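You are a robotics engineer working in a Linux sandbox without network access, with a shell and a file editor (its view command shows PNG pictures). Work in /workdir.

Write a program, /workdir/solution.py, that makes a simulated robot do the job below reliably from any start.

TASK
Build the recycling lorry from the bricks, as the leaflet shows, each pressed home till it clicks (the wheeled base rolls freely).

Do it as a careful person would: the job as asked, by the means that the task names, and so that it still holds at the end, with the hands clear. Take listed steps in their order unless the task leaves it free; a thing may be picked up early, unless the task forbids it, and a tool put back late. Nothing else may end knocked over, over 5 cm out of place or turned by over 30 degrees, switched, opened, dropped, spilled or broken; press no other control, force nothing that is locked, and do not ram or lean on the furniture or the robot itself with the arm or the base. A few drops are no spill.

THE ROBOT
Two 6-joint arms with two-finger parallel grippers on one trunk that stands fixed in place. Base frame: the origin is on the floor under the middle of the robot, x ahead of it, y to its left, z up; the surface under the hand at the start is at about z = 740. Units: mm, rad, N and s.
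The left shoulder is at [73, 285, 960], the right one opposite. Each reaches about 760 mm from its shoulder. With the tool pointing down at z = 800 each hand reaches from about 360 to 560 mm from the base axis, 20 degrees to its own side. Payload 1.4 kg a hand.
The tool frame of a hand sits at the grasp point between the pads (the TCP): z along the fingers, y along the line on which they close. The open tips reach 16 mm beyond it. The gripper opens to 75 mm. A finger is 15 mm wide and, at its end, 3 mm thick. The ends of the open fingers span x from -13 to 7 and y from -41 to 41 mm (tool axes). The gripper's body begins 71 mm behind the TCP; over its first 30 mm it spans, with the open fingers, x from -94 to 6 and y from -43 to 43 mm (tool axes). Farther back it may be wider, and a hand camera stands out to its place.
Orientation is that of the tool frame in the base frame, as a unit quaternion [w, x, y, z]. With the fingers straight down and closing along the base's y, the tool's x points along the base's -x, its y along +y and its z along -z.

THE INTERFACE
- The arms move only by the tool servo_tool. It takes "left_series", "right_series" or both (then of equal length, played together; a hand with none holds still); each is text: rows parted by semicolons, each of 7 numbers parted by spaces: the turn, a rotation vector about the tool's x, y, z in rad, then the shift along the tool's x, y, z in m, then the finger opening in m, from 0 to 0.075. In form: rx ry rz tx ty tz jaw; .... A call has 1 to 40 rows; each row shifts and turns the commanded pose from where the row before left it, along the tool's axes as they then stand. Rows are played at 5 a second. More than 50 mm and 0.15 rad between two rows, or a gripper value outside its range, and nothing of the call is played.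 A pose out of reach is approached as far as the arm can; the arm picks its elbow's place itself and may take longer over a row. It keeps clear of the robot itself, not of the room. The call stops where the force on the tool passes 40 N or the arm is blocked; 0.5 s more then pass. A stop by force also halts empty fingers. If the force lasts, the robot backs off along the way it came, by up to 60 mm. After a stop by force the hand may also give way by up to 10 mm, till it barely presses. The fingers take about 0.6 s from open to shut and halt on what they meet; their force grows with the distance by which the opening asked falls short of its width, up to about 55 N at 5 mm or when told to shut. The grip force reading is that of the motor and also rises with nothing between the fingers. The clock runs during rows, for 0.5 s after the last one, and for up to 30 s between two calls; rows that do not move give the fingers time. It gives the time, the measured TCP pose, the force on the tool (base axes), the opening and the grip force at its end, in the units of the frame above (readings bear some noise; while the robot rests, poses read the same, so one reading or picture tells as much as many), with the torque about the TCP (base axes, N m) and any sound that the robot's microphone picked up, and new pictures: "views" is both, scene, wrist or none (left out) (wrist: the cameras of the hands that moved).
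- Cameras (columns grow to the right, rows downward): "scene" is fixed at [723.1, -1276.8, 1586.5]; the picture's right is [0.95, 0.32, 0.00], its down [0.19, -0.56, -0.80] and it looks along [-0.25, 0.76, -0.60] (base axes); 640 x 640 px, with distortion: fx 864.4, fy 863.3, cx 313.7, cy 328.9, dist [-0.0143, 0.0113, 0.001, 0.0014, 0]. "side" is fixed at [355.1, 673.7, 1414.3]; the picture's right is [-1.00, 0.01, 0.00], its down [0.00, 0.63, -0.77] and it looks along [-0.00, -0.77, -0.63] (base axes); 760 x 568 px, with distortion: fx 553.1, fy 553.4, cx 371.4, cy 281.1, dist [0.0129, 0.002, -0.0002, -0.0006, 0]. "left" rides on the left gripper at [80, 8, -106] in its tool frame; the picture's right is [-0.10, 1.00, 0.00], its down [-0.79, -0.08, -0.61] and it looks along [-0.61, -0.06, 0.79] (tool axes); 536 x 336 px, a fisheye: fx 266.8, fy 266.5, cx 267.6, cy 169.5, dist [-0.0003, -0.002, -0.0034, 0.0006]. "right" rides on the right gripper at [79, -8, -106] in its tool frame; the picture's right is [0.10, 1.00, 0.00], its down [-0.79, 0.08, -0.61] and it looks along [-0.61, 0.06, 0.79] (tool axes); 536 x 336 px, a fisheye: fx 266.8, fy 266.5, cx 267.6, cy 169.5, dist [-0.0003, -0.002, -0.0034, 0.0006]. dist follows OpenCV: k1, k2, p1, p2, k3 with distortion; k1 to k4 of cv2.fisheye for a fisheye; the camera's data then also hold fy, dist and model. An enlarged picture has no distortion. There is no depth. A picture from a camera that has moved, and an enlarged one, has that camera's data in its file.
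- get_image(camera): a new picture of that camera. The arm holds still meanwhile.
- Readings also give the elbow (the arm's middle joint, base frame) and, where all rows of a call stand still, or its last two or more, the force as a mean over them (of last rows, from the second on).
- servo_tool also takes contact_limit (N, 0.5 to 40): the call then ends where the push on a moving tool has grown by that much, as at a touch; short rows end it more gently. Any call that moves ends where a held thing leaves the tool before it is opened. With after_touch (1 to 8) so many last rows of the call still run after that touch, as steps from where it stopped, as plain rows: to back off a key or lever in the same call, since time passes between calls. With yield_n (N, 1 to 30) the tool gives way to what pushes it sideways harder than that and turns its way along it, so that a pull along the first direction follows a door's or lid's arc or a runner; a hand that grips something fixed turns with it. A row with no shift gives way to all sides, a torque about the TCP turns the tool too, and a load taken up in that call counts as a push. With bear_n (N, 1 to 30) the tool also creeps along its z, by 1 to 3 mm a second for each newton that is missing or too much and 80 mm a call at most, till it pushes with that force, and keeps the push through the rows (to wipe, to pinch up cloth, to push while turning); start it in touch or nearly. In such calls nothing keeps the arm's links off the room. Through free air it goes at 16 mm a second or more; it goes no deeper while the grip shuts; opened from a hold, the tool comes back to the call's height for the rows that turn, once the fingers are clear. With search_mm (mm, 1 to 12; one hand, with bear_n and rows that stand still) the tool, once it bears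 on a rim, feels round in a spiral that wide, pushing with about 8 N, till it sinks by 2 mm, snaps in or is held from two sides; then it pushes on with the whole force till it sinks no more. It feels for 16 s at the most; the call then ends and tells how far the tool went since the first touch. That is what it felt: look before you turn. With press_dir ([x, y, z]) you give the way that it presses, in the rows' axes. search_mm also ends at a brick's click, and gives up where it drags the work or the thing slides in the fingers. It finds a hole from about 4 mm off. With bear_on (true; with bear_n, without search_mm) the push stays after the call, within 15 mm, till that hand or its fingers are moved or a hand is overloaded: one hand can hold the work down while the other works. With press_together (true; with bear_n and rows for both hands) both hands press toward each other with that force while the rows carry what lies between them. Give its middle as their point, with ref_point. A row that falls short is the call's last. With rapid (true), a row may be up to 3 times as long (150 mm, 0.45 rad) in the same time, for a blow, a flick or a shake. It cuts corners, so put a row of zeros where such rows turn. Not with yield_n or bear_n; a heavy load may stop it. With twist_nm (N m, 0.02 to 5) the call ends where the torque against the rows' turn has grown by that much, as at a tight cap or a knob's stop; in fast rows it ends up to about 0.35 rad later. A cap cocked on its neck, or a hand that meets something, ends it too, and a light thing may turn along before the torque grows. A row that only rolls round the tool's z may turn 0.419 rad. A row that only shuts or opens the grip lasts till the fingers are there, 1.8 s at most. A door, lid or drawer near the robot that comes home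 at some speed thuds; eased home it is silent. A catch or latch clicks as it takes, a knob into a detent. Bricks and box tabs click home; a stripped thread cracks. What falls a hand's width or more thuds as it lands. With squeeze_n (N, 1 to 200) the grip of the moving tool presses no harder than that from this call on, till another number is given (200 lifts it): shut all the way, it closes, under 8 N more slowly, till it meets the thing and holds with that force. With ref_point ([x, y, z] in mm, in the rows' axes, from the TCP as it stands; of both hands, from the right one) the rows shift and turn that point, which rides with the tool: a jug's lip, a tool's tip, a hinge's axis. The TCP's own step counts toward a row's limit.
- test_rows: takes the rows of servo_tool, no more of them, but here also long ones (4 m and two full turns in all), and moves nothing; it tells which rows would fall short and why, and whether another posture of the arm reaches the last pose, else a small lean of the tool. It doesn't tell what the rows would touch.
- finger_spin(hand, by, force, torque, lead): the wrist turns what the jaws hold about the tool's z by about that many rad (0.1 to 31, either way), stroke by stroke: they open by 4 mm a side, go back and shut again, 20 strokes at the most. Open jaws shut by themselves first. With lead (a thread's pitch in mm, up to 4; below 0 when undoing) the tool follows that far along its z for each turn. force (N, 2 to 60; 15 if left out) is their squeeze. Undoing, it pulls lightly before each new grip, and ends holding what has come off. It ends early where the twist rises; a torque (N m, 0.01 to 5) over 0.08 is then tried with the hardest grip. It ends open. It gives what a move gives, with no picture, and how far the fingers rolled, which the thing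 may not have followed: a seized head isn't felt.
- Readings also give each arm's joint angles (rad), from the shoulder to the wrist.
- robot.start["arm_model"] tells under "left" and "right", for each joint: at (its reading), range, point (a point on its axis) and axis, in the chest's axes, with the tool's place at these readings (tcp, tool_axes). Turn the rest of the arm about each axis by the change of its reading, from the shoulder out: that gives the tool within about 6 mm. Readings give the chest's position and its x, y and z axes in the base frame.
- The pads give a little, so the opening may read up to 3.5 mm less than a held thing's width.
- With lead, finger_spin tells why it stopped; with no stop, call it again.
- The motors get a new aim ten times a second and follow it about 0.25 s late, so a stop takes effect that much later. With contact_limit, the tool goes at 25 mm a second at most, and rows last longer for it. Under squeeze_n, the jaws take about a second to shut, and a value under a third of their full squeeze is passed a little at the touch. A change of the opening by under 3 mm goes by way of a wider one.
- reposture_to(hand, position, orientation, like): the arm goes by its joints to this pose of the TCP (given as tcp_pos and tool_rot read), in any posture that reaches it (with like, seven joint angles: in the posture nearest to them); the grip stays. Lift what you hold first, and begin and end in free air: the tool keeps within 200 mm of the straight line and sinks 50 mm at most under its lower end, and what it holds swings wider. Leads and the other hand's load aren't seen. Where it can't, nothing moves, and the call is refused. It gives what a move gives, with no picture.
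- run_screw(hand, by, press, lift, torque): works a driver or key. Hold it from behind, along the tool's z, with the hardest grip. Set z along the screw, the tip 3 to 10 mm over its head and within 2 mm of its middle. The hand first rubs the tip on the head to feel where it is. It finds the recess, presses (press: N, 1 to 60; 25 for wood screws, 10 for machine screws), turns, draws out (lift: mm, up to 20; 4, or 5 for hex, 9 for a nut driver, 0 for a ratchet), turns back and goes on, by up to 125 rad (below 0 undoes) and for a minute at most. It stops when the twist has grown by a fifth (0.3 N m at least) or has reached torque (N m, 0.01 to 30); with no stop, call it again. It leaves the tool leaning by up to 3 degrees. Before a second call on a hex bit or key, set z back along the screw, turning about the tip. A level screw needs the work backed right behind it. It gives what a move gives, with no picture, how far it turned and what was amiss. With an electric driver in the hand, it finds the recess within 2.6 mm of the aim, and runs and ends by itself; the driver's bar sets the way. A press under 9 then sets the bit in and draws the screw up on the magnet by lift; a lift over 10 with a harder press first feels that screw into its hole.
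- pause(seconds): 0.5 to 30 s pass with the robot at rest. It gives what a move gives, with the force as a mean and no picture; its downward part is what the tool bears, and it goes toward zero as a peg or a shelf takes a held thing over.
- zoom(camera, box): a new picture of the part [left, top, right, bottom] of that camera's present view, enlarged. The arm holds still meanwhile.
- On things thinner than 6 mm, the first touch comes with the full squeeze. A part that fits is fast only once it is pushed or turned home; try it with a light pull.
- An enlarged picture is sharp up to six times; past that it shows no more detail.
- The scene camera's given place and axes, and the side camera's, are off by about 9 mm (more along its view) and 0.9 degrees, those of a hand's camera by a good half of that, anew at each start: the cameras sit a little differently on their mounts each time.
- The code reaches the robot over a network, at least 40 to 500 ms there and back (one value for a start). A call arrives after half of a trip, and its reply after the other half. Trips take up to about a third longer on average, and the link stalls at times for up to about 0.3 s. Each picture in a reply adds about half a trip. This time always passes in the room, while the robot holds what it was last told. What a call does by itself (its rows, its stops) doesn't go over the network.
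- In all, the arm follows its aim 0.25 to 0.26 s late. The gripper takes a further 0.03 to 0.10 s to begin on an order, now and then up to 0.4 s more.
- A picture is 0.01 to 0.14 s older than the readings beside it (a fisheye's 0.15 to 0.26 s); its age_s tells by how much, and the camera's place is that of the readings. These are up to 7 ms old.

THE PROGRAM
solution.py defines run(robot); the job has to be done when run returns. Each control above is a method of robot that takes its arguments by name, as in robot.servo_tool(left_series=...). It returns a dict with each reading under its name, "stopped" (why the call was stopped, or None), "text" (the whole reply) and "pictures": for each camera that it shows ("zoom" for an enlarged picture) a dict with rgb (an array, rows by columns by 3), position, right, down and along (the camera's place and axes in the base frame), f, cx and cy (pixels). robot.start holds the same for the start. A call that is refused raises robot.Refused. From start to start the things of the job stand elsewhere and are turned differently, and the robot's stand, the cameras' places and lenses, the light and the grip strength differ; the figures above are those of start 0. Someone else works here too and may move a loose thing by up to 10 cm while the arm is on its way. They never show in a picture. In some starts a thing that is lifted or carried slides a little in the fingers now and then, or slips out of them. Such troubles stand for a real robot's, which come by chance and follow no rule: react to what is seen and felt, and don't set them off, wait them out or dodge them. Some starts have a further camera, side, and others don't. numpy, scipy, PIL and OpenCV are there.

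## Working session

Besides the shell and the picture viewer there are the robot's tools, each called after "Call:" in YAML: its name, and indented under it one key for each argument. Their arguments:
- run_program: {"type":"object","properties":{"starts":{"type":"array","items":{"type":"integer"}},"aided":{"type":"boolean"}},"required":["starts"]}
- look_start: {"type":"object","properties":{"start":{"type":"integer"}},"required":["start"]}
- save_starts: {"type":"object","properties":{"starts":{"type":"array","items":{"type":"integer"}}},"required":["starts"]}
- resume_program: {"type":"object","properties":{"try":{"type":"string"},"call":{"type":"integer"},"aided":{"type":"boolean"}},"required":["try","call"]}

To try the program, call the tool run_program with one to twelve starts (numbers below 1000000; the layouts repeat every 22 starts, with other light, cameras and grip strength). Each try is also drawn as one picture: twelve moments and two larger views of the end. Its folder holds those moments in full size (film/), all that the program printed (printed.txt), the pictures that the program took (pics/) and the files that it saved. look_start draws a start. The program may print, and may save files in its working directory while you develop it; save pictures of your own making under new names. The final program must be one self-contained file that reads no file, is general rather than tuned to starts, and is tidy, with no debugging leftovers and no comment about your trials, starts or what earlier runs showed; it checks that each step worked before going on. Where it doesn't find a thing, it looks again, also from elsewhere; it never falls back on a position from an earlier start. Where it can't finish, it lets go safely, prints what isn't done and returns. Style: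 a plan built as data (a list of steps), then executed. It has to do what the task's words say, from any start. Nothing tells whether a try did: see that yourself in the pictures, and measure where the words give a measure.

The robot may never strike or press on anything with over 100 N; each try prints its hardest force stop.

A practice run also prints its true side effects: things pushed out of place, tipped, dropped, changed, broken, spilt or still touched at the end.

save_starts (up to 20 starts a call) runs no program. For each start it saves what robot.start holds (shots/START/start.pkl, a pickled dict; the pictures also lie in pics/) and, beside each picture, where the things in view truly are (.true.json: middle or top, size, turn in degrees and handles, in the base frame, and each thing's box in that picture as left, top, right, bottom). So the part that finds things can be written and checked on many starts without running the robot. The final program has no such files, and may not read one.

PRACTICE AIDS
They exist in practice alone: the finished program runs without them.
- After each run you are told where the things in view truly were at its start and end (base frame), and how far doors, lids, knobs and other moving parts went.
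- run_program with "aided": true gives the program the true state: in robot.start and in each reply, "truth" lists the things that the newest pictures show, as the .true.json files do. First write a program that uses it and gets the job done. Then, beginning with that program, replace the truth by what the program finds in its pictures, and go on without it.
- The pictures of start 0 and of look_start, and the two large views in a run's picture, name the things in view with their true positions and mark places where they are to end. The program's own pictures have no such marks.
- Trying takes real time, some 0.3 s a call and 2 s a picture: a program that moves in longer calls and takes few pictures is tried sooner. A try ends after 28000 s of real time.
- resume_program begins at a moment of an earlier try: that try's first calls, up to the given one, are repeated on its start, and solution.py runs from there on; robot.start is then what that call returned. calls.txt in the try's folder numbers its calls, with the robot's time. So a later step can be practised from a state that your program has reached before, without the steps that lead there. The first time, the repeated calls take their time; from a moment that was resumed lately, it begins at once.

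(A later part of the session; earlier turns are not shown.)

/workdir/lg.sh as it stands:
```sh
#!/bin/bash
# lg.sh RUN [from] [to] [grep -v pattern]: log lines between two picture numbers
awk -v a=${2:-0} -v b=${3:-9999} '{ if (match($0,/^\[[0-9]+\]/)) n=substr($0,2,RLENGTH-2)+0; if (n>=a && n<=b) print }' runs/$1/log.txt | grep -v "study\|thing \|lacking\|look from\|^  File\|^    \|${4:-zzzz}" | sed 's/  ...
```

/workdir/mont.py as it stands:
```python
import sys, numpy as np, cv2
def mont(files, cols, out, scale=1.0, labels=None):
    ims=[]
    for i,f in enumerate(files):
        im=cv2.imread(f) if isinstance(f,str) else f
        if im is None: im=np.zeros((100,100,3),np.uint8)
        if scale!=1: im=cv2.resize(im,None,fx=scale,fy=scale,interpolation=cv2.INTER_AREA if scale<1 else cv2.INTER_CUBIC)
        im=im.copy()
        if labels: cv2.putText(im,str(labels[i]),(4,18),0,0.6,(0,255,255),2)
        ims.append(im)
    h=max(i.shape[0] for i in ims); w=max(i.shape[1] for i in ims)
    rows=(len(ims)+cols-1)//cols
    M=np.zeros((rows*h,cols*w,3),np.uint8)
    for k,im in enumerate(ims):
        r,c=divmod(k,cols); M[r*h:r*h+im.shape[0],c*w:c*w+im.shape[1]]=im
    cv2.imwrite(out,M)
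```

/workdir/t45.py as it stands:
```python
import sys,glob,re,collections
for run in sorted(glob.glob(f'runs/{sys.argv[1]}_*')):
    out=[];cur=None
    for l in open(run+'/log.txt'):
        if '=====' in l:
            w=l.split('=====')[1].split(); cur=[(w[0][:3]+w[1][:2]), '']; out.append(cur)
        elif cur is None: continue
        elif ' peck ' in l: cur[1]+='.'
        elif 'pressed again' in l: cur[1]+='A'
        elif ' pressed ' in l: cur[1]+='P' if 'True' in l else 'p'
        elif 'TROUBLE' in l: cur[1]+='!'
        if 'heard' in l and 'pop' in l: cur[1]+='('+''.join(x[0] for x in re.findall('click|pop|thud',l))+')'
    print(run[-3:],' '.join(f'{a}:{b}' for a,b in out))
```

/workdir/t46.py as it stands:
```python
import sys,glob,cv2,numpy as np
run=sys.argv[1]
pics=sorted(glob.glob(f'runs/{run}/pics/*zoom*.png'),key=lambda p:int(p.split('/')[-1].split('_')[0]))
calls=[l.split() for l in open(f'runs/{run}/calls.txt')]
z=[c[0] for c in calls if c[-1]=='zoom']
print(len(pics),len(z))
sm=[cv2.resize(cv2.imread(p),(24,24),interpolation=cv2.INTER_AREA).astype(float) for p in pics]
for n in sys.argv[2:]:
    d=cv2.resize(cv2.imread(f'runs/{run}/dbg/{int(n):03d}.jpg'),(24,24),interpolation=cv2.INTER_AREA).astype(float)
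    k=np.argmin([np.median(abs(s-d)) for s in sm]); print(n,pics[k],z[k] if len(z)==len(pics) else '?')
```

Call:
run_program:
  starts: [154,163,164,167,168,172,175,156,158,170,144,169]

```text
start 154: the program ran to its end; ended at 1476 s after 771 calls; force stops 4, the hardest at 40 N; side effects: none; picture: runs/032_start154/film.png
truly, at the start (base frame, mm): dark grey wheeled base middle [448.0, -276.0, 767.0], turned -108.0 degrees; blue two-by-three brick middle [333.0, 296.0, 752.0], turned 35.0 degrees; yellow two-by-three brick middle [294.0, -305.0, 761.0], turned -124.0 degrees; red two-by-three brick middle [349.0, -89.0, 761.0], turned 79.0 degrees; green two-by-three brick middle [356.0, 92.0, 761.0], turned -116.0 degrees; black two-by-three brick middle [289.0, 175.0, 761.0], turned 54.0 degrees; white two-by-three brick middle [508.0, -99.0, 761.0], turned 15.0 degrees; blue two-by-three brick middle [513.0, 25.0, 761.0], turned 54.0 degrees; yellow two-by-three brick middle [297.0, 21.0, 761.0], turned -91.0 degrees; red two-by-three brick middle [406.0, 23.0, 761.0], turned 96.0 degrees; green two-by-three brick middle [465.0, 102.0, 761.0], turned -166.0 degrees; orange two-by-three sloped brick middle [293.0, -656.0, 752.0], turned 120.0 degrees; light blue two-by-three brick middle [250.0, -151.0, 760.0], turned -80.0 degrees; grey two-by-three building tile middle [383.0, -663.0, 743.0], turned -58.0 degrees; grey two-by-three building tile middle [406.0, -485.0, 752.0], turned 87.0 degrees; grey two-by-three building tile middle [220.0, -564.0, 748.0], turned 108.0 degrees
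truly, at the end (base frame, mm): dark grey wheeled base middle [425.0, -289.0, 767.0], turned -90.0 degrees; blue two-by-three brick middle [426.0, -337.0, 812.0], turned 1.0 degrees; yellow two-by-three brick middle [425.0, -305.0, 793.0], turned 0.0 degrees; red two-by-three brick middle [425.0, -273.0, 793.0], turned -179.0 degrees; green two-by-three brick middle [425.0, -241.0, 793.0], turned -180.0 degrees; black two-by-three brick middle [426.0, -369.0, 793.0], turned -180.0 degrees; white two-by-three brick middle [425.0, -209.0, 793.0], turned -180.0 degrees; blue two-by-three brick middle [426.0, -337.0, 793.0], turned 1.0 degrees; yellow two-by-three brick middle [425.0, -304.0, 812.0], turned 1.0 degrees; red two-by-three brick middle [425.0, -272.0, 812.0], turned -179.0 degrees; green two-by-three brick middle [425.0, -240.0, 812.0], turned -180.0 degrees; orange two-by-three sloped brick middle [426.0, -369.0, 812.0], turned -90.0 degrees; light blue two-by-three brick middle [425.0, -209.0, 812.0], turned -180.0 degrees; grey two-by-three building tile middle [426.0, -337.0, 823.0], turned 1.0 degrees; grey two-by-three building tile middle [425.0, -272.0, 823.0], turned -179.0 degrees; grey two-by-three building tile middle [425.0, -304.0, 823.0], turned 1.0 degrees
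The lorry is built.

start 163: the program ran to its end; ended at 1479 s after 782 calls; force stops 3, the hardest at 40 N; side effects: none; picture: runs/032_start163/film.png
truly, at the start (base frame, mm): dark grey wheeled base middle [585.0, -222.0, 767.0], turned -89.0 degrees; blue two-by-three brick middle [403.0, -19.0, 760.0], turned -43.0 degrees; yellow two-by-three brick middle [429.0, -236.0, 761.0], turned -111.0 degrees; red two-by-three brick middle [425.0, -143.0, 761.0], turned -123.0 degrees; green two-by-three brick middle [616.0, 205.0, 759.0], turned 90.0 degrees; black two-by-three brick middle [435.0, -76.0, 761.0], turned -175.0 degrees; white two-by-three brick middle [383.0, 208.0, 756.0], turned 41.0 degrees; blue two-by-three brick middle [625.0, 41.0, 761.0], turned -132.0 degrees; yellow two-by-three brick middle [504.0, -247.0, 761.0], turned -167.0 degrees; red two-by-three brick middle [526.0, 255.0, 752.0], turned -153.0 degrees; green two-by-three brick middle [477.0, 86.0, 761.0], turned -163.0 degrees; orange two-by-three sloped brick middle [563.0, -455.0, 761.0], turned -79.0 degrees; light blue two-by-three brick middle [378.0, 54.0, 758.0], turned -119.0 degrees; grey two-by-three building tile middle [380.0, -446.0, 750.0], turned -55.0 degrees; grey two-by-three building tile middle [566.0, -534.0, 752.0], turned -139.0 degrees; grey two-by-three building tile middle [369.0, -521.0, 748.0], turned -23.0 degrees
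truly, at the end (base frame, mm): dark grey wheeled base middle [472.0, -248.0, 767.0], turned -90.0 degrees; blue two-by-three brick middle [472.0, -296.0, 793.0], turned 0.0 degrees; yellow two-by-three brick middle [472.0, -264.0, 793.0], turned 180.0 degrees; red two-by-three brick middle [473.0, -232.0, 793.0], turned 0.0 degrees; green two-by-three brick middle [473.0, -200.0, 812.0], turned 179.0 degrees; black two-by-three brick middle [472.0, -328.0, 793.0], turned 180.0 degrees; white two-by-three brick middle [473.0, -168.0, 793.0], turned 180.0 degrees; blue two-by-three brick middle [472.0, -296.0, 812.0], turned 180.0 degrees; yellow two-by-three brick middle [472.0, -264.0, 812.0], turned 179.0 degrees; red two-by-three brick middle [473.0, -232.0, 812.0], turned 180.0 degrees; green two-by-three brick middle [473.0, -200.0, 793.0], turned 180.0 degrees; orange two-by-three sloped brick middle [472.0, -328.0, 812.0], turned -90.0 degrees; light blue two-by-three brick middle [473.0, -168.0, 812.0], turned 0.0 degrees; grey two-by-three building tile middle [473.0, -200.0, 823.0], turned 0.0 degrees; grey two-by-three building tile middle [566.0, -534.0, 752.0], turned -139.0 degrees; grey two-by-three building tile middle [369.0, -521.0, 748.0], turned -23.0 degrees
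Stopped: the right arm stopped: it is far off its aim.
Not done: fit grey tile, fit grey tile, fit grey tile, fit white plate, fit orange bar, inspect

start 164: the program ran to its end; ended at 1632 s after 926 calls; force stops 1, the hardest at 40 N; side effects: none; picture: runs/032_start164/film.png
truly, at the start (base frame, mm): dark grey wheeled base middle [535.0, -222.0, 767.0], turned -89.0 degrees; blue two-by-three brick middle [553.0, 214.0, 757.0], turned 20.0 degrees; yellow two-by-three brick middle [314.0, -268.0, 756.0], turned -67.0 degrees; red two-by-three brick middle [326.0, -502.0, 758.0], turned 55.0 degrees; green two-by-three brick middle [336.0, 260.0, 752.0], turned 171.0 degrees; black two-by-three brick middle [434.0, -75.0, 761.0], turned 102.0 degrees; white two-by-three brick middle [318.0, -166.0, 757.0], turned 159.0 degrees; blue two-by-three brick middle [461.0, -164.0, 761.0], turned 102.0 degrees; yellow two-by-three brick middle [572.0, 30.0, 761.0], turned -37.0 degrees; red two-by-three brick middle [394.0, -170.0, 761.0], turned -52.0 degrees; green two-by-three brick middle [435.0, 68.0, 761.0], turned -36.0 degrees; orange two-by-three sloped brick middle [540.0, -458.0, 761.0], turned 134.0 degrees; light blue two-by-three brick middle [318.0, 50.0, 757.0], turned -31.0 degrees; grey two-by-three building tile middle [580.0, -384.0, 752.0], turned -172.0 degrees; grey two-by-three building tile middle [455.0, -378.0, 752.0], turned 143.0 degrees; grey two-by-three building tile middle [478.0, -456.0, 752.0], turned -98.0 degrees
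truly, at the end (base frame, mm): dark grey wheeled base middle [457.0, -238.0, 767.0], turned -82.0 degrees; blue two-by-three brick middle [464.0, -286.0, 812.0], turned -172.0 degrees; yellow two-by-three brick middle [459.0, -254.0, 793.0], turned 8.0 degrees; red two-by-three brick middle [455.0, -222.0, 793.0], turned -172.0 degrees; green two-by-three brick middle [450.0, -191.0, 812.0], turned -172.0 degrees; black two-by-three brick middle [468.0, -317.0, 793.0], turned -172.0 degrees; white two-by-three brick middle [446.0, -159.0, 793.0], turned 8.0 degrees; blue two-by-three brick middle [464.0, -286.0, 793.0], turned -172.0 degrees; yellow two-by-three brick middle [459.0, -254.0, 812.0], turned 8.0 degrees; red two-by-three brick middle [455.0, -222.0, 812.0], turned 8.0 degrees; green two-by-three brick middle [450.0, -191.0, 793.0], turned 8.0 degrees; orange two-by-three sloped brick middle [468.0, -318.0, 812.0], turned -82.0 degrees; light blue two-by-three brick middle [446.0, -159.0, 812.0], turned -172.0 degrees; grey two-by-three building tile middle [450.0, -191.0, 823.0], turned 8.0 degrees; grey two-by-three building tile middle [459.0, -254.0, 823.0], turned -172.0 degrees; grey two-by-three building tile middle [455.0, -222.0, 823.0], turned 8.0 degrees
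The lorry is built.

start 167: the program ran to its end; ended at 2040 s after 940 calls; force stops 3, the hardest at 40 N; side effects: lorry is still touched; picture: runs/032_start167/film.png
truly, at the start (base frame, mm): dark grey wheeled base middle [535.0, -122.0, 767.0], turned -89.0 degrees; blue two-by-three brick middle [522.0, 175.0, 761.0], turned -172.0 degrees; yellow two-by-three brick middle [445.0, -51.0, 761.0], turned -156.0 degrees; red two-by-three brick middle [311.0, 28.0, 756.0], turned 177.0 degrees; green two-by-three brick middle [316.0, 298.0, 756.0], turned 120.0 degrees; black two-by-three brick middle [588.0, 262.0, 761.0], turned -26.0 degrees; white two-by-three brick middle [546.0, 106.0, 761.0], turned 95.0 degrees; blue two-by-three brick middle [320.0, 177.0, 756.0], turned 88.0 degrees; yellow two-by-three brick middle [390.0, 127.0, 761.0], turned 71.0 degrees; red two-by-three brick middle [495.0, 343.0, 752.0], turned 29.0 degrees; green two-by-three brick middle [648.0, 15.0, 756.0], turned 90.0 degrees; orange two-by-three sloped brick middle [522.0, -285.0, 761.0], turned -178.0 degrees; light blue two-by-three brick middle [600.0, 85.0, 761.0], turned -109.0 degrees; grey two-by-three building tile middle [539.0, -483.0, 752.0], turned 36.0 degrees; grey two-by-three building tile middle [386.0, -228.0, 752.0], turned 97.0 degrees; grey two-by-three building tile middle [352.0, -53.0, 752.0], turned 22.0 degrees
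truly, at the end (base frame, mm): dark grey wheeled base middle [466.0, -233.0, 767.0], turned -65.0 degrees; blue two-by-three brick middle [487.0, -277.0, 793.0], turned 25.0 degrees; yellow two-by-three brick middle [473.0, -248.0, 793.0], turned -155.0 degrees; red two-by-three brick middle [460.0, -219.0, 793.0], turned -155.0 degrees; green two-by-three brick middle [446.0, -190.0, 812.0], turned -155.0 degrees; black two-by-three brick middle [500.0, -306.0, 793.0], turned -155.0 degrees; white two-by-three brick middle [432.0, -161.0, 793.0], turned 25.0 degrees; blue two-by-three brick middle [487.0, -277.0, 812.0], turned 25.0 degrees; yellow two-by-three brick middle [473.0, -248.0, 812.0], turned -155.0 degrees; red two-by-three brick middle [460.0, -219.0, 812.0], turned -155.0 degrees; green two-by-three brick middle [446.0, -190.0, 793.0], turned -155.0 degrees; orange two-by-three sloped brick middle [500.0, -306.0, 812.0], turned -65.0 degrees; light blue two-by-three brick middle [432.0, -161.0, 812.0], turned -155.0 degrees; grey two-by-three building tile middle [487.0, -277.0, 823.0], turned 25.0 degrees; grey two-by-three building tile middle [446.0, -190.0, 823.0], turned -155.0 degrees; grey two-by-three building tile middle [473.0, -248.0, 823.0], turned 25.0 degrees
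EXC RuntimeError('wall time')

start 168: the program ran to its end; ended at 1638 s after 832 calls; force stops 0; side effects: none; picture: runs/032_start168/film.png
truly, at the start (base frame, mm): dark grey wheeled base middle [435.0, -122.0, 767.0], turned -89.0 degrees; blue two-by-three brick middle [351.0, 150.0, 761.0], turned 128.0 degrees; yellow two-by-three brick middle [443.0, -329.0, 761.0], turned 22.0 degrees; red two-by-three brick middle [247.0, -97.0, 760.0], turned -50.0 degrees; green two-by-three brick middle [383.0, 280.0, 761.0], turned -168.0 degrees; black two-by-three brick middle [220.0, 289.0, 756.0], turned -109.0 degrees; white two-by-three brick middle [526.0, -26.0, 761.0], turned 12.0 degrees; blue two-by-three brick middle [513.0, 225.0, 761.0], turned -177.0 degrees; yellow two-by-three brick middle [488.0, 90.0, 761.0], turned -43.0 degrees; red two-by-three brick middle [269.0, 83.0, 761.0], turned -138.0 degrees; green two-by-three brick middle [220.0, 174.0, 757.0], turned -61.0 degrees; orange two-by-three sloped brick middle [292.0, -537.0, 752.0], turned -99.0 degrees; light blue two-by-three brick middle [285.0, 227.0, 761.0], turned -83.0 degrees; grey two-by-three building tile middle [360.0, -519.0, 743.0], turned -178.0 degrees; grey two-by-three building tile middle [243.0, -411.0, 751.0], turned -93.0 degrees; grey two-by-three building tile middle [250.0, -228.0, 752.0], turned -9.0 degrees
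truly, at the end (base frame, mm): dark grey wheeled base middle [395.0, -200.0, 767.0], turned -76.0 degrees; blue two-by-three brick middle [407.0, -247.0, 793.0], turned -166.0 degrees; yellow two-by-three brick middle [399.0, -216.0, 793.0], turned -166.0 degrees; red two-by-three brick middle [392.0, -185.0, 793.0], turned 13.0 degrees; green two-by-three brick middle [384.0, -154.0, 812.0], turned -167.0 degrees; black two-by-three brick middle [414.0, -278.0, 793.0], turned 14.0 degrees; white two-by-three brick middle [377.0, -123.0, 793.0], turned -167.0 degrees; blue two-by-three brick middle [407.0, -247.0, 812.0], turned -166.0 degrees; yellow two-by-three brick middle [399.0, -216.0, 812.0], turned 14.0 degrees; red two-by-three brick middle [392.0, -185.0, 812.0], turned -166.0 degrees; green two-by-three brick middle [384.0, -154.0, 793.0], turned 13.0 degrees; orange two-by-three sloped brick middle [414.0, -278.0, 812.0], turned -76.0 degrees; light blue two-by-three brick middle [377.0, -123.0, 812.0], turned 13.0 degrees; grey two-by-three building tile middle [407.0, -247.0, 823.0], turned 14.0 degrees; grey two-by-three building tile middle [399.0, -216.0, 823.0], turned 14.0 degrees; grey two-by-three building tile middle [384.0, -154.0, 823.0], turned 14.0 degrees
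The lorry is built.

start 172: the program ran to its end; ended at 2004 s after 886 calls; force stops 1, the hardest at 40 N; side effects: none; picture: runs/032_start172/film.png
truly, at the start (base frame, mm): dark grey wheeled base middle [585.0, -240.0, 767.0], turned -110.0 degrees; blue two-by-three brick middle [384.0, 346.0, 752.0], turned -19.0 degrees; yellow two-by-three brick middle [547.0, -71.0, 761.0], turned 32.0 degrees; red two-by-three brick middle [386.0, -165.0, 761.0], turned -2.0 degrees; green two-by-three brick middle [372.0, 52.0, 761.0], turned -125.0 degrees; black two-by-three brick middle [441.0, 12.0, 761.0], turned -81.0 degrees; white two-by-three brick middle [476.0, -86.0, 761.0], turned 99.0 degrees; blue two-by-three brick middle [607.0, 57.0, 761.0], turned -35.0 degrees; yellow two-by-three brick middle [350.0, 126.0, 760.0], turned -37.0 degrees; red two-by-three brick middle [370.0, -86.0, 761.0], turned -7.0 degrees; green two-by-three brick middle [509.0, 260.0, 761.0], turned -135.0 degrees; orange two-by-three sloped brick middle [346.0, -572.0, 752.0], turned -155.0 degrees; light blue two-by-three brick middle [580.0, 225.0, 761.0], turned -47.0 degrees; grey two-by-three building tile middle [507.0, -389.0, 752.0], turned -76.0 degrees; grey two-by-three building tile middle [452.0, -329.0, 752.0], turned 173.0 degrees; grey two-by-three building tile middle [323.0, -202.0, 748.0], turned 105.0 degrees
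truly, at the end (base frame, mm): dark grey wheeled base middle [506.0, -227.0, 767.0], turned 106.0 degrees; blue two-by-three brick middle [493.0, -181.0, 812.0], turned 16.0 degrees; yellow two-by-three brick middle [502.0, -212.0, 793.0], turned -164.0 degrees; red two-by-three brick middle [511.0, -243.0, 793.0], turned -164.0 degrees; green two-by-three brick middle [519.0, -273.0, 793.0], turned 16.0 degrees; black two-by-three brick middle [485.0, -150.0, 793.0], turned -164.0 degrees; white two-by-three brick middle [528.0, -304.0, 793.0], turned -164.0 degrees; blue two-by-three brick middle [493.0, -181.0, 793.0], turned -164.0 degrees; yellow two-by-three brick middle [502.0, -212.0, 812.0], turned -164.0 degrees; red two-by-three brick middle [511.0, -243.0, 812.0], turned -164.0 degrees; green two-by-three brick middle [519.0, -273.0, 812.0], turned 16.0 degrees; orange two-by-three sloped brick middle [485.0, -150.0, 812.0], turned 106.0 degrees; light blue two-by-three brick middle [528.0, -304.0, 812.0], turned 16.0 degrees; grey two-by-three building tile middle [519.0, -273.0, 823.0], turned 16.0 degrees; grey two-by-three building tile middle [502.0, -212.0, 823.0], turned 16.0 degrees; grey two-by-three building tile middle [511.0, -243.0, 823.0], turned -164.0 degrees
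The lorry is built.

start 175: the program ran to its end; ended at 1523 s after 784 calls; force stops 2, the hardest at 40 N; side effects: none; picture: runs/032_start175/film.png
truly, at the start (base frame, mm): dark grey wheeled base middle [487.0, -296.0, 767.0], turned -106.0 degrees; blue two-by-three brick middle [457.0, 79.0, 761.0], turned 21.0 degrees; yellow two-by-three brick middle [407.0, -528.0, 761.0], turned -109.0 degrees; red two-by-three brick middle [258.0, -505.0, 760.0], turned 46.0 degrees; green two-by-three brick middle [370.0, 184.0, 761.0], turned -94.0 degrees; black two-by-three brick middle [420.0, -137.0, 761.0], turned -165.0 degrees; white two-by-three brick middle [522.0, 3.0, 761.0], turned 29.0 degrees; blue two-by-three brick middle [298.0, -173.0, 761.0], turned -15.0 degrees; yellow two-by-three brick middle [317.0, 299.0, 752.0], turned 133.0 degrees; red two-by-three brick middle [201.0, -211.0, 752.0], turned -89.0 degrees; green two-by-three brick middle [491.0, 171.0, 761.0], turned -161.0 degrees; orange two-by-three sloped brick middle [236.0, -359.0, 760.0], turned -160.0 degrees; light blue two-by-three brick middle [224.0, 121.0, 758.0], turned -164.0 degrees; grey two-by-three building tile middle [276.0, -588.0, 752.0], turned 153.0 degrees; grey two-by-three building tile middle [340.0, -601.0, 751.0], turned -92.0 degrees; grey two-by-three building tile middle [485.0, -475.0, 752.0], turned -74.0 degrees
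truly, at the end (base frame, mm): dark grey wheeled base middle [457.0, -298.0, 767.0], turned -99.0 degrees; blue two-by-three brick middle [450.0, -345.0, 812.0], turned -9.0 degrees; yellow two-by-three brick middle [455.0, -314.0, 793.0], turned -9.0 degrees; red two-by-three brick middle [460.0, -282.0, 793.0], turned 171.0 degrees; green two-by-three brick middle [465.0, -251.0, 812.0], turned 170.0 degrees; black two-by-three brick middle [445.0, -377.0, 793.0], turned 171.0 degrees; white two-by-three brick middle [470.0, -219.0, 793.0], turned -9.0 degrees; blue two-by-three brick middle [450.0, -345.0, 793.0], turned -9.0 degrees; yellow two-by-three brick middle [455.0, -314.0, 812.0], turned 171.0 degrees; red two-by-three brick middle [460.0, -282.0, 812.0], turned -9.0 degrees; green two-by-three brick middle [465.0, -251.0, 793.0], turned 171.0 degrees; orange two-by-three sloped brick middle [445.0, -377.0, 812.0], turned -99.0 degrees; light blue two-by-three brick middle [471.0, -219.0, 812.0], turned -9.0 degrees; grey two-by-three building tile middle [450.0, -345.0, 823.0], turned -9.0 degrees; grey two-by-three building tile middle [455.0, -314.0, 823.0], turned 171.0 degrees; grey two-by-three building tile middle [465.0, -251.0, 823.0], turned -10.0 degrees
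The lorry is built.

start 156: the program ran to its end; ended at 1528 s after 779 calls; force stops 2, the hardest at 40 N; side effects: none; picture: runs/032_start156/film.png
truly, at the start (base frame, mm): dark grey wheeled base middle [524.0, -271.0, 767.0], turned -110.0 degrees; blue two-by-three brick middle [553.0, 71.0, 761.0], turned -69.0 degrees; yellow two-by-three brick middle [362.0, -311.0, 761.0], turned 56.0 degrees; red two-by-three brick middle [279.0, -338.0, 758.0], turned -20.0 degrees; green two-by-three brick middle [274.0, 86.0, 757.0], turned -63.0 degrees; black two-by-three brick middle [477.0, 160.0, 761.0], turned -179.0 degrees; white two-by-three brick middle [296.0, 198.0, 760.0], turned 57.0 degrees; blue two-by-three brick middle [552.0, 129.0, 761.0], turned -6.0 degrees; yellow two-by-three brick middle [543.0, -17.0, 761.0], turned -87.0 degrees; red two-by-three brick middle [309.0, -219.0, 761.0], turned -86.0 degrees; green two-by-three brick middle [299.0, -93.0, 760.0], turned 136.0 degrees; orange two-by-three sloped brick middle [514.0, -413.0, 761.0], turned -85.0 degrees; light blue two-by-three brick middle [550.0, -124.0, 761.0], turned 160.0 degrees; grey two-by-three building tile middle [329.0, -589.0, 752.0], turned 21.0 degrees; grey two-by-three building tile middle [332.0, -667.0, 743.0], turned 27.0 degrees; grey two-by-three building tile middle [510.0, -468.0, 752.0], turned 87.0 degrees
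truly, at the end (base frame, mm): dark grey wheeled base middle [451.0, -284.0, 767.0], turned -90.0 degrees; blue two-by-three brick middle [451.0, -332.0, 793.0], turned 0.0 degrees; yellow two-by-three brick middle [451.0, -300.0, 793.0], turned 180.0 degrees; red two-by-three brick middle [451.0, -267.0, 812.0], turned 0.0 degrees; green two-by-three brick middle [452.0, -236.0, 812.0], turned 0.0 degrees; black two-by-three brick middle [451.0, -364.0, 793.0], turned 0.0 degrees; white two-by-three brick middle [452.0, -204.0, 793.0], turned 0.0 degrees; blue two-by-three brick middle [451.0, -332.0, 812.0], turned 0.0 degrees; yellow two-by-three brick middle [451.0, -300.0, 812.0], turned 0.0 degrees; red two-by-three brick middle [451.0, -268.0, 793.0], turned 0.0 degrees; green two-by-three brick middle [452.0, -236.0, 793.0], turned 180.0 degrees; orange two-by-three sloped brick middle [451.0, -364.0, 812.0], turned -90.0 degrees; light blue two-by-three brick middle [452.0, -204.0, 812.0], turned 0.0 degrees; grey two-by-three building tile middle [451.0, -300.0, 823.0], turned 180.0 degrees; grey two-by-three building tile middle [451.0, -332.0, 823.0], turned 180.0 degrees; grey two-by-three building tile middle [451.0, -267.0, 823.0], turned 180.0 degrees
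The lorry is built.

start 158: the program ran to its end; ended at 1975 s after 948 calls; force stops 1, the hardest at 40 N; side effects: none; picture: runs/032_start158/film.png
truly, at the start (base frame, mm): dark grey wheeled base middle [441.0, -200.0, 767.0], turned 94.0 degrees; blue two-by-three brick middle [249.0, -247.0, 760.0], turned -162.0 degrees; yellow two-by-three brick middle [428.0, -378.0, 761.0], turned 50.0 degrees; red two-by-three brick middle [288.0, -157.0, 761.0], turned 117.0 degrees; green two-by-three brick middle [498.0, 223.0, 761.0], turned -126.0 degrees; black two-by-three brick middle [493.0, 303.0, 752.0], turned -178.0 degrees; white two-by-three brick middle [284.0, 292.0, 752.0], turned 126.0 degrees; blue two-by-three brick middle [474.0, 23.0, 761.0], turned 118.0 degrees; yellow two-by-three brick middle [332.0, 121.0, 761.0], turned 32.0 degrees; red two-by-three brick middle [220.0, 86.0, 756.0], turned -90.0 degrees; green two-by-three brick middle [518.0, -41.0, 761.0], turned -173.0 degrees; orange two-by-three sloped brick middle [216.0, -64.0, 756.0], turned 77.0 degrees; light blue two-by-three brick middle [305.0, -1.0, 761.0], turned -161.0 degrees; grey two-by-three building tile middle [254.0, -465.0, 752.0], turned 44.0 degrees; grey two-by-three building tile middle [216.0, -574.0, 743.0], turned 39.0 degrees; grey two-by-three building tile middle [295.0, -591.0, 743.0], turned 28.0 degrees
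truly, at the end (base frame, mm): dark grey wheeled base middle [441.0, -231.0, 767.0], turned 94.0 degrees; blue two-by-three brick middle [445.0, -279.0, 793.0], turned 4.0 degrees; yellow two-by-three brick middle [442.0, -247.0, 793.0], turned -176.0 degrees; red two-by-three brick middle [440.0, -215.0, 793.0], turned -176.0 degrees; green two-by-three brick middle [438.0, -184.0, 812.0], turned -176.0 degrees; black two-by-three brick middle [447.0, -311.0, 793.0], turned -176.0 degrees; white two-by-three brick middle [435.0, -152.0, 793.0], turned -176.0 degrees; blue two-by-three brick middle [445.0, -279.0, 812.0], turned -176.0 degrees; yellow two-by-three brick middle [442.0, -247.0, 812.0], turned 4.0 degrees; red two-by-three brick middle [440.0, -215.0, 812.0], turned -176.0 degrees; green two-by-three brick middle [438.0, -184.0, 793.0], turned -176.0 degrees; orange two-by-three sloped brick middle [447.0, -311.0, 812.0], turned -86.0 degrees; light blue two-by-three brick middle [435.0, -152.0, 812.0], turned 4.0 degrees; grey two-by-three building tile middle [438.0, -184.0, 823.0], turned 4.0 degrees; grey two-by-three building tile middle [442.0, -247.0, 823.0], turned -176.0 degrees; grey two-by-three building tile middle [440.0, -215.0, 823.0], turned -176.0 degrees
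EXC RuntimeError('wall time')

start 170: the program ran to its end; ended at 1944 s after 957 calls; force stops 1, the hardest at 40 N; side effects: none; picture: runs/032_start170/film.png
truly, at the start (base frame, mm): dark grey wheeled base middle [530.0, -207.0, 767.0], turned 87.0 degrees; blue two-by-three brick middle [303.0, -195.0, 760.0], turned -136.0 degrees; yellow two-by-three brick middle [487.0, -462.0, 761.0], turned -171.0 degrees; red two-by-three brick middle [289.0, -390.0, 760.0], turned -85.0 degrees; green two-by-three brick middle [521.0, 148.0, 761.0], turned 128.0 degrees; black two-by-three brick middle [548.0, 37.0, 761.0], turned 38.0 degrees; white two-by-three brick middle [280.0, 281.0, 752.0], turned -180.0 degrees; blue two-by-three brick middle [558.0, -27.0, 761.0], turned -90.0 degrees; yellow two-by-three brick middle [345.0, 205.0, 761.0], turned -41.0 degrees; red two-by-three brick middle [301.0, 10.0, 760.0], turned 51.0 degrees; green two-by-three brick middle [379.0, -77.0, 761.0], turned -76.0 degrees; orange two-by-three sloped brick middle [361.0, -487.0, 761.0], turned 2.0 degrees; light blue two-by-three brick middle [392.0, 57.0, 761.0], turned -136.0 degrees; grey two-by-three building tile middle [498.0, -605.0, 743.0], turned -137.0 degrees; grey two-by-three building tile middle [438.0, -219.0, 752.0], turned 35.0 degrees; grey two-by-three building tile middle [478.0, -345.0, 752.0], turned 108.0 degrees
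truly, at the end (base frame, mm): dark grey wheeled base middle [426.0, -306.0, 767.0], turned 89.0 degrees; blue two-by-three brick middle [425.0, -353.0, 793.0], turned -2.0 degrees; yellow two-by-three brick middle [426.0, -322.0, 793.0], turned -1.0 degrees; red two-by-three brick middle [427.0, -290.0, 793.0], turned -2.0 degrees; green two-by-three brick middle [427.0, -258.0, 812.0], turned 178.0 degrees; black two-by-three brick middle [424.0, -386.0, 793.0], turned 179.0 degrees; white two-by-three brick middle [428.0, -226.0, 793.0], turned -1.0 degrees; blue two-by-three brick middle [425.0, -353.0, 812.0], turned -2.0 degrees; yellow two-by-three brick middle [426.0, -322.0, 812.0], turned -1.0 degrees; red two-by-three brick middle [427.0, -290.0, 812.0], turned -1.0 degrees; green two-by-three brick middle [427.0, -258.0, 793.0], turned -1.0 degrees; orange two-by-three sloped brick middle [424.0, -385.0, 812.0], turned -91.0 degrees; light blue two-by-three brick middle [428.0, -225.0, 812.0], turned -2.0 degrees; grey two-by-three building tile middle [426.0, -322.0, 823.0], turned -1.0 degrees; grey two-by-three building tile middle [425.0, -353.0, 823.0], turned 179.0 degrees; grey two-by-three building tile middle [427.0, -258.0, 823.0], turned 178.0 degrees
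The lorry is built.

start 144: the program ran to its end; ended at 1558 s after 772 calls; force stops 2, the hardest at 40 N; side effects: none; picture: runs/032_start144/film.png
truly, at the start (base frame, mm): dark grey wheeled base middle [485.0, -172.0, 767.0], turned -89.0 degrees; blue two-by-three brick middle [594.0, 50.0, 757.0], turned 90.0 degrees; yellow two-by-three brick middle [464.0, -302.0, 761.0], turned 175.0 degrees; red two-by-three brick middle [313.0, -189.0, 761.0], turned 51.0 degrees; green two-by-three brick middle [486.0, 202.0, 761.0], turned -174.0 degrees; black two-by-three brick middle [503.0, -9.0, 761.0], turned -91.0 degrees; white two-by-three brick middle [551.0, 231.0, 761.0], turned -41.0 degrees; blue two-by-three brick middle [380.0, 72.0, 761.0], turned -98.0 degrees; yellow two-by-three brick middle [268.0, -73.0, 757.0], turned -46.0 degrees; red two-by-three brick middle [420.0, 265.0, 757.0], turned 33.0 degrees; green two-by-three brick middle [269.0, 80.0, 757.0], turned 9.0 degrees; orange two-by-three sloped brick middle [394.0, -210.0, 761.0], turned 72.0 degrees; light blue two-by-three brick middle [318.0, 234.0, 761.0], turned 142.0 degrees; grey two-by-three building tile middle [275.0, -525.0, 749.0], turned -70.0 degrees; grey two-by-three building tile middle [288.0, -444.0, 751.0], turned 165.0 degrees; grey two-by-three building tile middle [449.0, -390.0, 752.0], turned 97.0 degrees
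truly, at the end (base frame, mm): dark grey wheeled base middle [474.0, -164.0, 767.0], turned -75.0 degrees; blue two-by-three brick middle [486.0, -210.0, 793.0], turned -165.0 degrees; yellow two-by-three brick middle [478.0, -179.0, 793.0], turned -165.0 degrees; red two-by-three brick middle [470.0, -148.0, 793.0], turned -165.0 degrees; green two-by-three brick middle [462.0, -117.0, 812.0], turned -165.0 degrees; black two-by-three brick middle [494.0, -241.0, 793.0], turned 15.0 degrees; white two-by-three brick middle [454.0, -86.0, 793.0], turned -165.0 degrees; blue two-by-three brick middle [486.0, -210.0, 812.0], turned 15.0 degrees; yellow two-by-three brick middle [478.0, -179.0, 812.0], turned 15.0 degrees; red two-by-three brick middle [470.0, -148.0, 812.0], turned -165.0 degrees; green two-by-three brick middle [462.0, -117.0, 793.0], turned 15.0 degrees; orange two-by-three sloped brick middle [495.0, -241.0, 812.0], turned -75.0 degrees; light blue two-by-three brick middle [454.0, -86.0, 812.0], turned -165.0 degrees; grey two-by-three building tile middle [486.0, -210.0, 823.0], turned -165.0 degrees; grey two-by-three building tile middle [478.0, -179.0, 823.0], turned 15.0 degrees; grey two-by-three building tile middle [470.0, -148.0, 823.0], turned -165.0 degrees
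The lorry is built.

start 169: the program ran to its end; ended at 1845 s after 796 calls; force stops 1, the hardest at 40 N; side effects: none; picture: runs/032_start169/film.png
truly, at the start (base frame, mm): dark grey wheeled base middle [589.0, -122.0, 767.0], turned -91.0 degrees; blue two-by-three brick middle [619.0, 118.0, 761.0], turned -146.0 degrees; yellow two-by-three brick middle [380.0, -201.0, 761.0], turned -161.0 degrees; red two-by-three brick middle [394.0, -270.0, 761.0], turned 94.0 degrees; green two-by-three brick middle [359.0, 81.0, 760.0], turned 171.0 degrees; black two-by-three brick middle [477.0, -8.0, 761.0], turned 34.0 degrees; white two-by-three brick middle [320.0, -130.0, 756.0], turned -141.0 degrees; blue two-by-three brick middle [430.0, -138.0, 761.0], turned -26.0 degrees; yellow two-by-three brick middle [484.0, 61.0, 761.0], turned 73.0 degrees; red two-by-three brick middle [399.0, -71.0, 761.0], turned 174.0 degrees; green two-by-three brick middle [494.0, 219.0, 757.0], turned 42.0 degrees; orange two-by-three sloped brick middle [452.0, -512.0, 761.0], turned -174.0 degrees; light blue two-by-three brick middle [622.0, 43.0, 761.0], turned -157.0 degrees; grey two-by-three building tile middle [438.0, -573.0, 752.0], turned -8.0 degrees; grey two-by-three building tile middle [548.0, -396.0, 752.0], turned -144.0 degrees; grey two-by-three building tile middle [330.0, -568.0, 749.0], turned 125.0 degrees
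truly, at the end (base frame, mm): dark grey wheeled base middle [465.0, -245.0, 767.0], turned 97.0 degrees; blue two-by-three brick middle [459.0, -197.0, 812.0], turned 7.0 degrees; yellow two-by-three brick middle [463.0, -229.0, 793.0], turned 7.0 degrees; red two-by-three brick middle [467.0, -261.0, 793.0], turned 7.0 degrees; green two-by-three brick middle [470.0, -293.0, 793.0], turned 7.0 degrees; black two-by-three brick middle [455.0, -166.0, 793.0], turned -173.0 degrees; white two-by-three brick middle [474.0, -324.0, 793.0], turned -173.0 degrees; blue two-by-three brick middle [459.0, -197.0, 793.0], turned -173.0 degrees; yellow two-by-three brick middle [463.0, -229.0, 812.0], turned 7.0 degrees; red two-by-three brick middle [467.0, -261.0, 812.0], turned 7.0 degrees; green two-by-three brick middle [470.0, -293.0, 812.0], turned -173.0 degrees; orange two-by-three sloped brick middle [455.0, -166.0, 812.0], turned 97.0 degrees; light blue two-by-three brick middle [474.0, -324.0, 812.0], turned 7.0 degrees; grey two-by-three building tile middle [463.0, -229.0, 823.0], turned 7.0 degrees; grey two-by-three building tile middle [470.0, -293.0, 823.0], turned 7.0 degrees; grey two-by-three building tile middle [459.0, -197.0, 823.0], turned 7.0 degrees
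The lorry is built.
```

```bash
cd /workdir
python t45.py 032 | cut -c1-260
```

```text
144 grebr:.....P redbr:..p.p.P yelbr:..pP blubr:.P whibr:.....P blabr:.p.p.P grebr:....p.pp.P redbr:.P yelbr:.P blubr:.p.p.pP ligbl:.p..P orasl:..P greti:..P greti:...P greti:......P greti:.P whipl:......P oraba:..P
154 grebr:....P redbr:..P yelbr:.P blubr:.P whibr:....P blabr:.pp grebr:.P redbr:..P yelbr:.p..pP blubr:.P ligbl:..P orasl:.pp.P greti:..P greti:.....P greti:...pp greti:..P whipl:!.....P oraba:..P
156 grebr:.....pP redbr:.pp.p.p.P yelbr:..P blubr:..P whibr:....P blabr:.p.P grebr:..pp.pp.P redbr:..P yelbr:..P blubr:.P ligbl:.P orasl:.P greti:...pP greti:.........P greti:...P greti:...pp...P whipl:..pp.ppP oraba:...P
158 grebr:..pp...P redbr:..P yelbr:..pP blubr:.P whibr:.p...pp.pp..pp.pp.P blabr:.pp...P grebr:..P redbr:.pp.pp..p.pp.pp.P yelbr:.P blubr:.P ligbl:.....P orasl:..P greti:....P greti:.......P greti:!..P greti:....p......P whipl:..P oraba:!!!!!!!!!
163 grebr:..P redbr:.p..P yelbr:.pp.P blubr:..p..P whibr:....P blabr:.P grebr:....P redbr:.pP yelbr:.P blubr:.p...P ligbl:...pp..P orasl:.P greti:.p..P greti:!!!!!!!!!!!!!!!!
164 grebr:...pP redbr:.p.pP yelbr:.P blubr:!..pp..P whibr:...P blabr:.P grebr:.P redbr:..pP yelbr:.P blubr:.P ligbl:..pP orasl:.p.p.pp..p.P greti:....pP greti:!....P greti:.....P greti:!!!.....P whipl:....P oraba:...pP
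167 grebr:..P redbr:.pp..pP yelbr:.P blubr:.p.P whibr:..pP blabr:.......P grebr:.pp redbr:.pp.P yelbr:...P blubr:.P ligbl:..pp.P orasl:.....pp....P greti:..pp.pp greti:......pP greti:...P greti:..P whipl:....P oraba:.pppp!!
168 grebr:..pP redbr:....pp yelbr:..pp.P blubr:.p...P whibr:..P blabr:..pP grebr:!...P redbr:.P yelbr:.....P blubr:.P ligbl:......pp.pp.pp.P orasl:.P greti:...pP greti:....P greti:.........P greti:.....P whipl:.........P oraba:..p(cp)pP
169 grebr:....pp..P redbr:...P yelbr:.P blubr:.pP whibr:.....P blabr:.P grebr:..pP redbr:.P yelbr:.P blubr:.P ligbl:..P orasl:.P greti:...pP greti:...............P greti:....P greti:...P whipl:...P oraba:....P
170 grebr:......P redbr:.P yelbr:..P blubr:.P whibr:.....P blabr:.p.ppp.p.ppp.ppp.P grebr:..pp..P redbr:.P yelbr:..P blubr:.p.P ligbl:.pp..P orasl:..p...pP greti:.....P greti:!...........P greti:!.......P greti:..............P whipl:.....P oraba:..P
172 grebr:!..P redbr:.pp.pp.pp..P yelbr:..P blubr:....P whibr:.P blabr:..P grebr:.pP redbr:.pp.P yelbr:.P blubr:...pP ligbl:.......P orasl:...P greti:..pP greti:...........P greti:...........P greti:.....P whipl:....p...P oraba:...pp.P
175 grebr:.....P redbr:.p.p.pP yelbr:..pP blubr:..P whibr:....pP blabr:.p..P grebr:..pP redbr:.P yelbr:.P blubr:.....P ligbl:...pp..pp.P orasl:.pP greti:...P greti:.........P greti:..P greti:...P whipl:......pP oraba:..P
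```

```bash
cd /workdir; W=190 ./lg.sh 032_start163 0 9999 'cmp\|slots' | awk '/===== grey tile 16/{p=1} p' | head -60; grep -A1 -B1 "reset" runs/032_start163/log.txt | head -20 | cut -c1-200
```

```text
[160] ===== grey tile 16.0 70.4 [627.6 -30. 749.] yaw 163.5 up [-0. 0.] cpu 149 wall 2863
[160] direct inf
[160] shift with left 1.6 1.7 width 48.0 64.0 tool z [-0.71 -0. -0.71]
[161] sight 14 0.76 [1.25 1.72 0.62] [0.6 0.4 -0.5]
[161] reset [-32.24 -6.36 -11.19] [1. -4.2 -0.9]
[161] TROUBLE the left arm stopped: it is far off its aim
[161] direct inf
[161] shift with left 1.6 2.0 width 48.0 64.0 tool z [-0.71 -0. -0.71]
[161] reset [27.32 6.31 8.37] [-0.9 3.9 0.9]
[161] TROUBLE the left arm stopped: it is far off its aim
[161] direct inf
[161] shift with left 2.4 2.8 width 48.0 64.0 tool z [-0.71 -0. -0.71]
[161] trim [1.01 0.31 2.44] [-0. -0.1 0.1]
[161] trim [2.13 1.17 2.] [-0.1 0.3 -0.]
[162] sight 14 0.74 [-0.4 -1.93 0.33] [-0. -0. -0.]
[162] reset [-31.03 -7.81 -12.38] [0.9 -4.1 -0.6]
[162] TROUBLE the left arm stopped: it is far off its aim
[162] direct inf
[162] shift with right 3.1 3.6 width 32.0 48.0 tool z [-0. -0.71 -0.71]
[163] sight 14 0.37 [-2.2 -9.83 6.97] [-6.1 -0.6 -10.8]
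[164] sight 30 0.5 [-0.35 -10.37 4.08] [-5.5 3. -16.3]
[164] TROUBLE the grip has to be planned anew
[164] direct inf
[164] shift with right 0.9 1.3 width 32.0 48.0 tool z [-0. -0.71 -0.71]
[165] sight 14 0.86 [6.02 -5.08 -7.26] [5.1 -3. 3.3]
[165] reset [-30.87 -6.32 -11.76] [1.1 -3.7 -1.7]
[165] TROUBLE the right arm stopped: it is far off its aim
[165] direct inf
[165] shift with left 2.7 3.1 width 48.0 64.0 tool z [-0.71 -0. -0.71]
[165] reset [28.18 5.46 6.2] [-0.8 4.3 -0.7]
[165] TROUBLE the left arm stopped: it is far off its aim
[165] direct inf
[165] shift with right 3.1 3.3 width 32.0 48.0 tool z [-0. -0.71 -0.71]
[165] reset [29.34 6.19 10.97] [-1.2 3.7 1.9]
[165] TROUBLE the right arm stopped: it is far off its aim
[165] direct inf
[165] shift with left 3.1 3.6 width 48.0 64.0 tool z [-0.71 -0. -0.71]
[165] trim [1.19 -1.01 3.73] [0.3 -0. 0.6]
[165] trim [4.73 -0.64 3.41] [0. 0.5 0.3]
[165] trim [3.66 0.87 1.79] [0. 0.3 -0.3]
[165] trim [-0.94 -0.05 0.61] [0.2 -0.2 0.1]
[166] sight 14 0.62 [-2.61 4.29 3.33] [1. 0.6 -2.4]
[166] reset [-31.03 -3.46 -11.08] [0.5 -4.2 0.3]
[166] TROUBLE the left arm stopped: it is far off its aim
[166] direct inf
[166] shift with left 1.8 2.1 width 48.0 64.0 tool z [-0.71 -0. -0.71]
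[166] reset [26.31 3.92 9.43] [-0.5 3.6 -0.3]
[166] TROUBLE the left arm stopped: it is far off its aim
[166] direct inf
[166] shift with right 2.0 2.3 width 32.0 48.0 tool z [-0. -0.71 -0.71]
[166] trim [-1.08 1.04 0.41] [0.1 -0.1 -0.]
[166] trim [-1.6 0.53 -1.4] [-0. -0. -0.1]
[167] sight 14 0.85 [0.25 -3.88 2.15] [-1. -0.3 1.]
[167] reset [-28.74 -6.27 -9.75] [0.9 -3.6 -2.]
[167] TROUBLE the right arm stopped: it is far off its aim
[167] direct inf
[167] shift with left 3.1 3.1 width 48.0 64.0 tool z [-0.71 -0. -0.71]
[167] trim [-1.67 -1.32 -0.68] [0. -0.2 -0.2]
[167] trim [2.28 0.01 1.37] [0.1 0.4 0.2]
[168] sight 14 0.62 [0.66 4.08 -2.01] [0.8 0.2 -0.7]
[34]     robot: ['heard: click', 'stopped in row 4 (right hand): the force on the tool passed its limit at 40 N (the readings are from after the stop); the commanded pose is now the measured one']
[34]     reset [-1.35 -5.19 -4.47] [ 1.  -0.1 -0.2]
[34]     stop 1
--
[55]     robot: ['heard: click', 'stopped in row 4 (right hand): the force on the tool passed its limit at 40 N (the readings are from after the stop); the commanded pose is now the measured one']
[55]     reset [-0.53 -4.98 -3.98] [ 1.1  0.2 -0.1]
[55]     stop 1
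--
[161]   sight 14 0.76 [1.25 1.72 0.62] [ 0.6  0.4 -0.5]
[161]     reset [-32.24  -6.36 -11.19] [ 1.  -4.2 -0.9]
[161]  TROUBLE the left arm stopped: it is far off its aim
--
[161]  shift with left 1.6 2.0 width 48.0 64.0 tool z [-0.71 -0.   -0.71]
[161]     reset [27.32  6.31  8.37] [-0.9  3.9  0.9]
[161]  TROUBLE the left arm stopped: it is far off its aim
--
[162]   sight 14 0.74 [-0.4  -1.93  0.33] [-0. -0. -0.]
[162]     reset [-31.03  -7.81 -12.38] [ 0.9 -4.1 -0.6]
[162]  TROUBLE the left arm stopped: it is far off its aim
--
```

```bash
cd /workdir; grep "thing grey\|thing white\|thing purple\|thing brown" runs/032_start163/log.txt | cut -c1-120; grep "lacking" runs/032_start163/log.txt | tail -1; python - <<'EOF'
from mont import *
mont([f'runs/032_start163/dbg/{n:03d}.jpg' for n in (161,163,165,167)],4,'v/a.png',0.5)
EOF
python - <<'EOF'
import cv2
im=cv2.imread('/workdir/runs/032_start163/film.png'); print(im.shape)
EOF
ls runs/032_start163/film
```

```text
[0] thing purple brick 5 813 [550.2 -74.6 749. ] yaw -0.1 up [ 0. -0.] [24.2]
[0] thing white plate 5 750 [361.2 128.9 745.4] yaw 24.7 up [-11.7  -0.1] [inf]
[0] thing white brick 3 479 [375.8 206.  744.4] yaw 130.9 up [-10.2  11.7] [9.2]
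[0] thing brown brick 3 462 [ 435.4 -403.2  749. ] yaw 1.8 up [ 0.1 -0. ] [7.]
[0] thing grey tile 4 329 [626.  -29.3 749. ] yaw 163.7 up [-0.  0.] [inf]
[0] thing grey tile 3 237 [ 360.7 -524.6  745.6] yaw 67.8 up [-10.2  -0.7] [inf]
[0] thing grey tile 3 194 [ 371.6 -449.5  746.7] yaw 36.9 up [-15.1   0.2] [inf]
[0] thing grey tile 2 149 [ 558.8 -536.9  749. ] yaw 130.8 up [ 0. -0.] [inf]
[0]   lacking [] unseen 0.01 mat [ 535.5 -200.5    0.   130.   394.   749. ]
(1000, 1280, 3)
00_0s.png
01_44s.png
02_87s.png
03_123s.png
04_198s.png
05_320s.png
06_509s.png
07_670s.png
08_830s.png
09_980s.png
10_1219s.png
11_1479s.png
```

View /workdir/v/a.png

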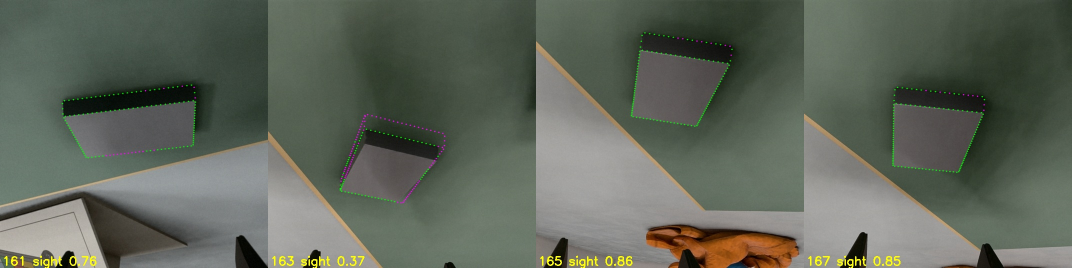

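```bash
cd /workdir; python t46.py 032_start163 161 162 165; python - <<'EOF'
from mont import *
mont(['runs/032_start163/film/10_1219s.png','runs/032_start163/film/11_1479s.png'],2,'v/a.png',1.0)
EOF
awk '$1>=660 && $1<=690' runs/032_start163/calls.txt | tr '\n' ';'
```

```text
340 340
161 runs/032_start163/pics/746_zoom.png 685
162 runs/032_start163/pics/755_zoom.png 694
165 runs/032_start163/pics/765_zoom.png 703
660 1121.6 s zoom;661 1127.5 s servo_tool;662 1127.6 s zoom;663 1129.2 s servo_tool;664 1131.2 s servo_tool;665 1131.2 s zoom;666 1134.4 s servo_tool;667 1134.4 s zoom;668 1139.3 s servo_tool;669 1139.3 s zoom;670 1146.2 s servo_tool;671 1146.2 s zoom;672 1149.1 s servo_tool;673 1149.1 s zoom;674 1156.3 s servo_tool;675 1156.4 s zoom;676 1163.7 s servo_tool;677 1163.7 s zoom;678 1166.5 s servo_tool;679 1167.5 s servo_tool;680 1169.5 s servo_tool;681 1169.5 s zoom;682 1176.6 s servo_tool;683 1176.7 s test_rows;684 1181.7 s servo_tool;685 1181.7 s zoom;686 1187.7 s servo_tool;687 1188.2 s test_rows;688 1190.0 s servo_tool;689 1193.4 s servo_tool;690 1194.0 s test_rows;
```

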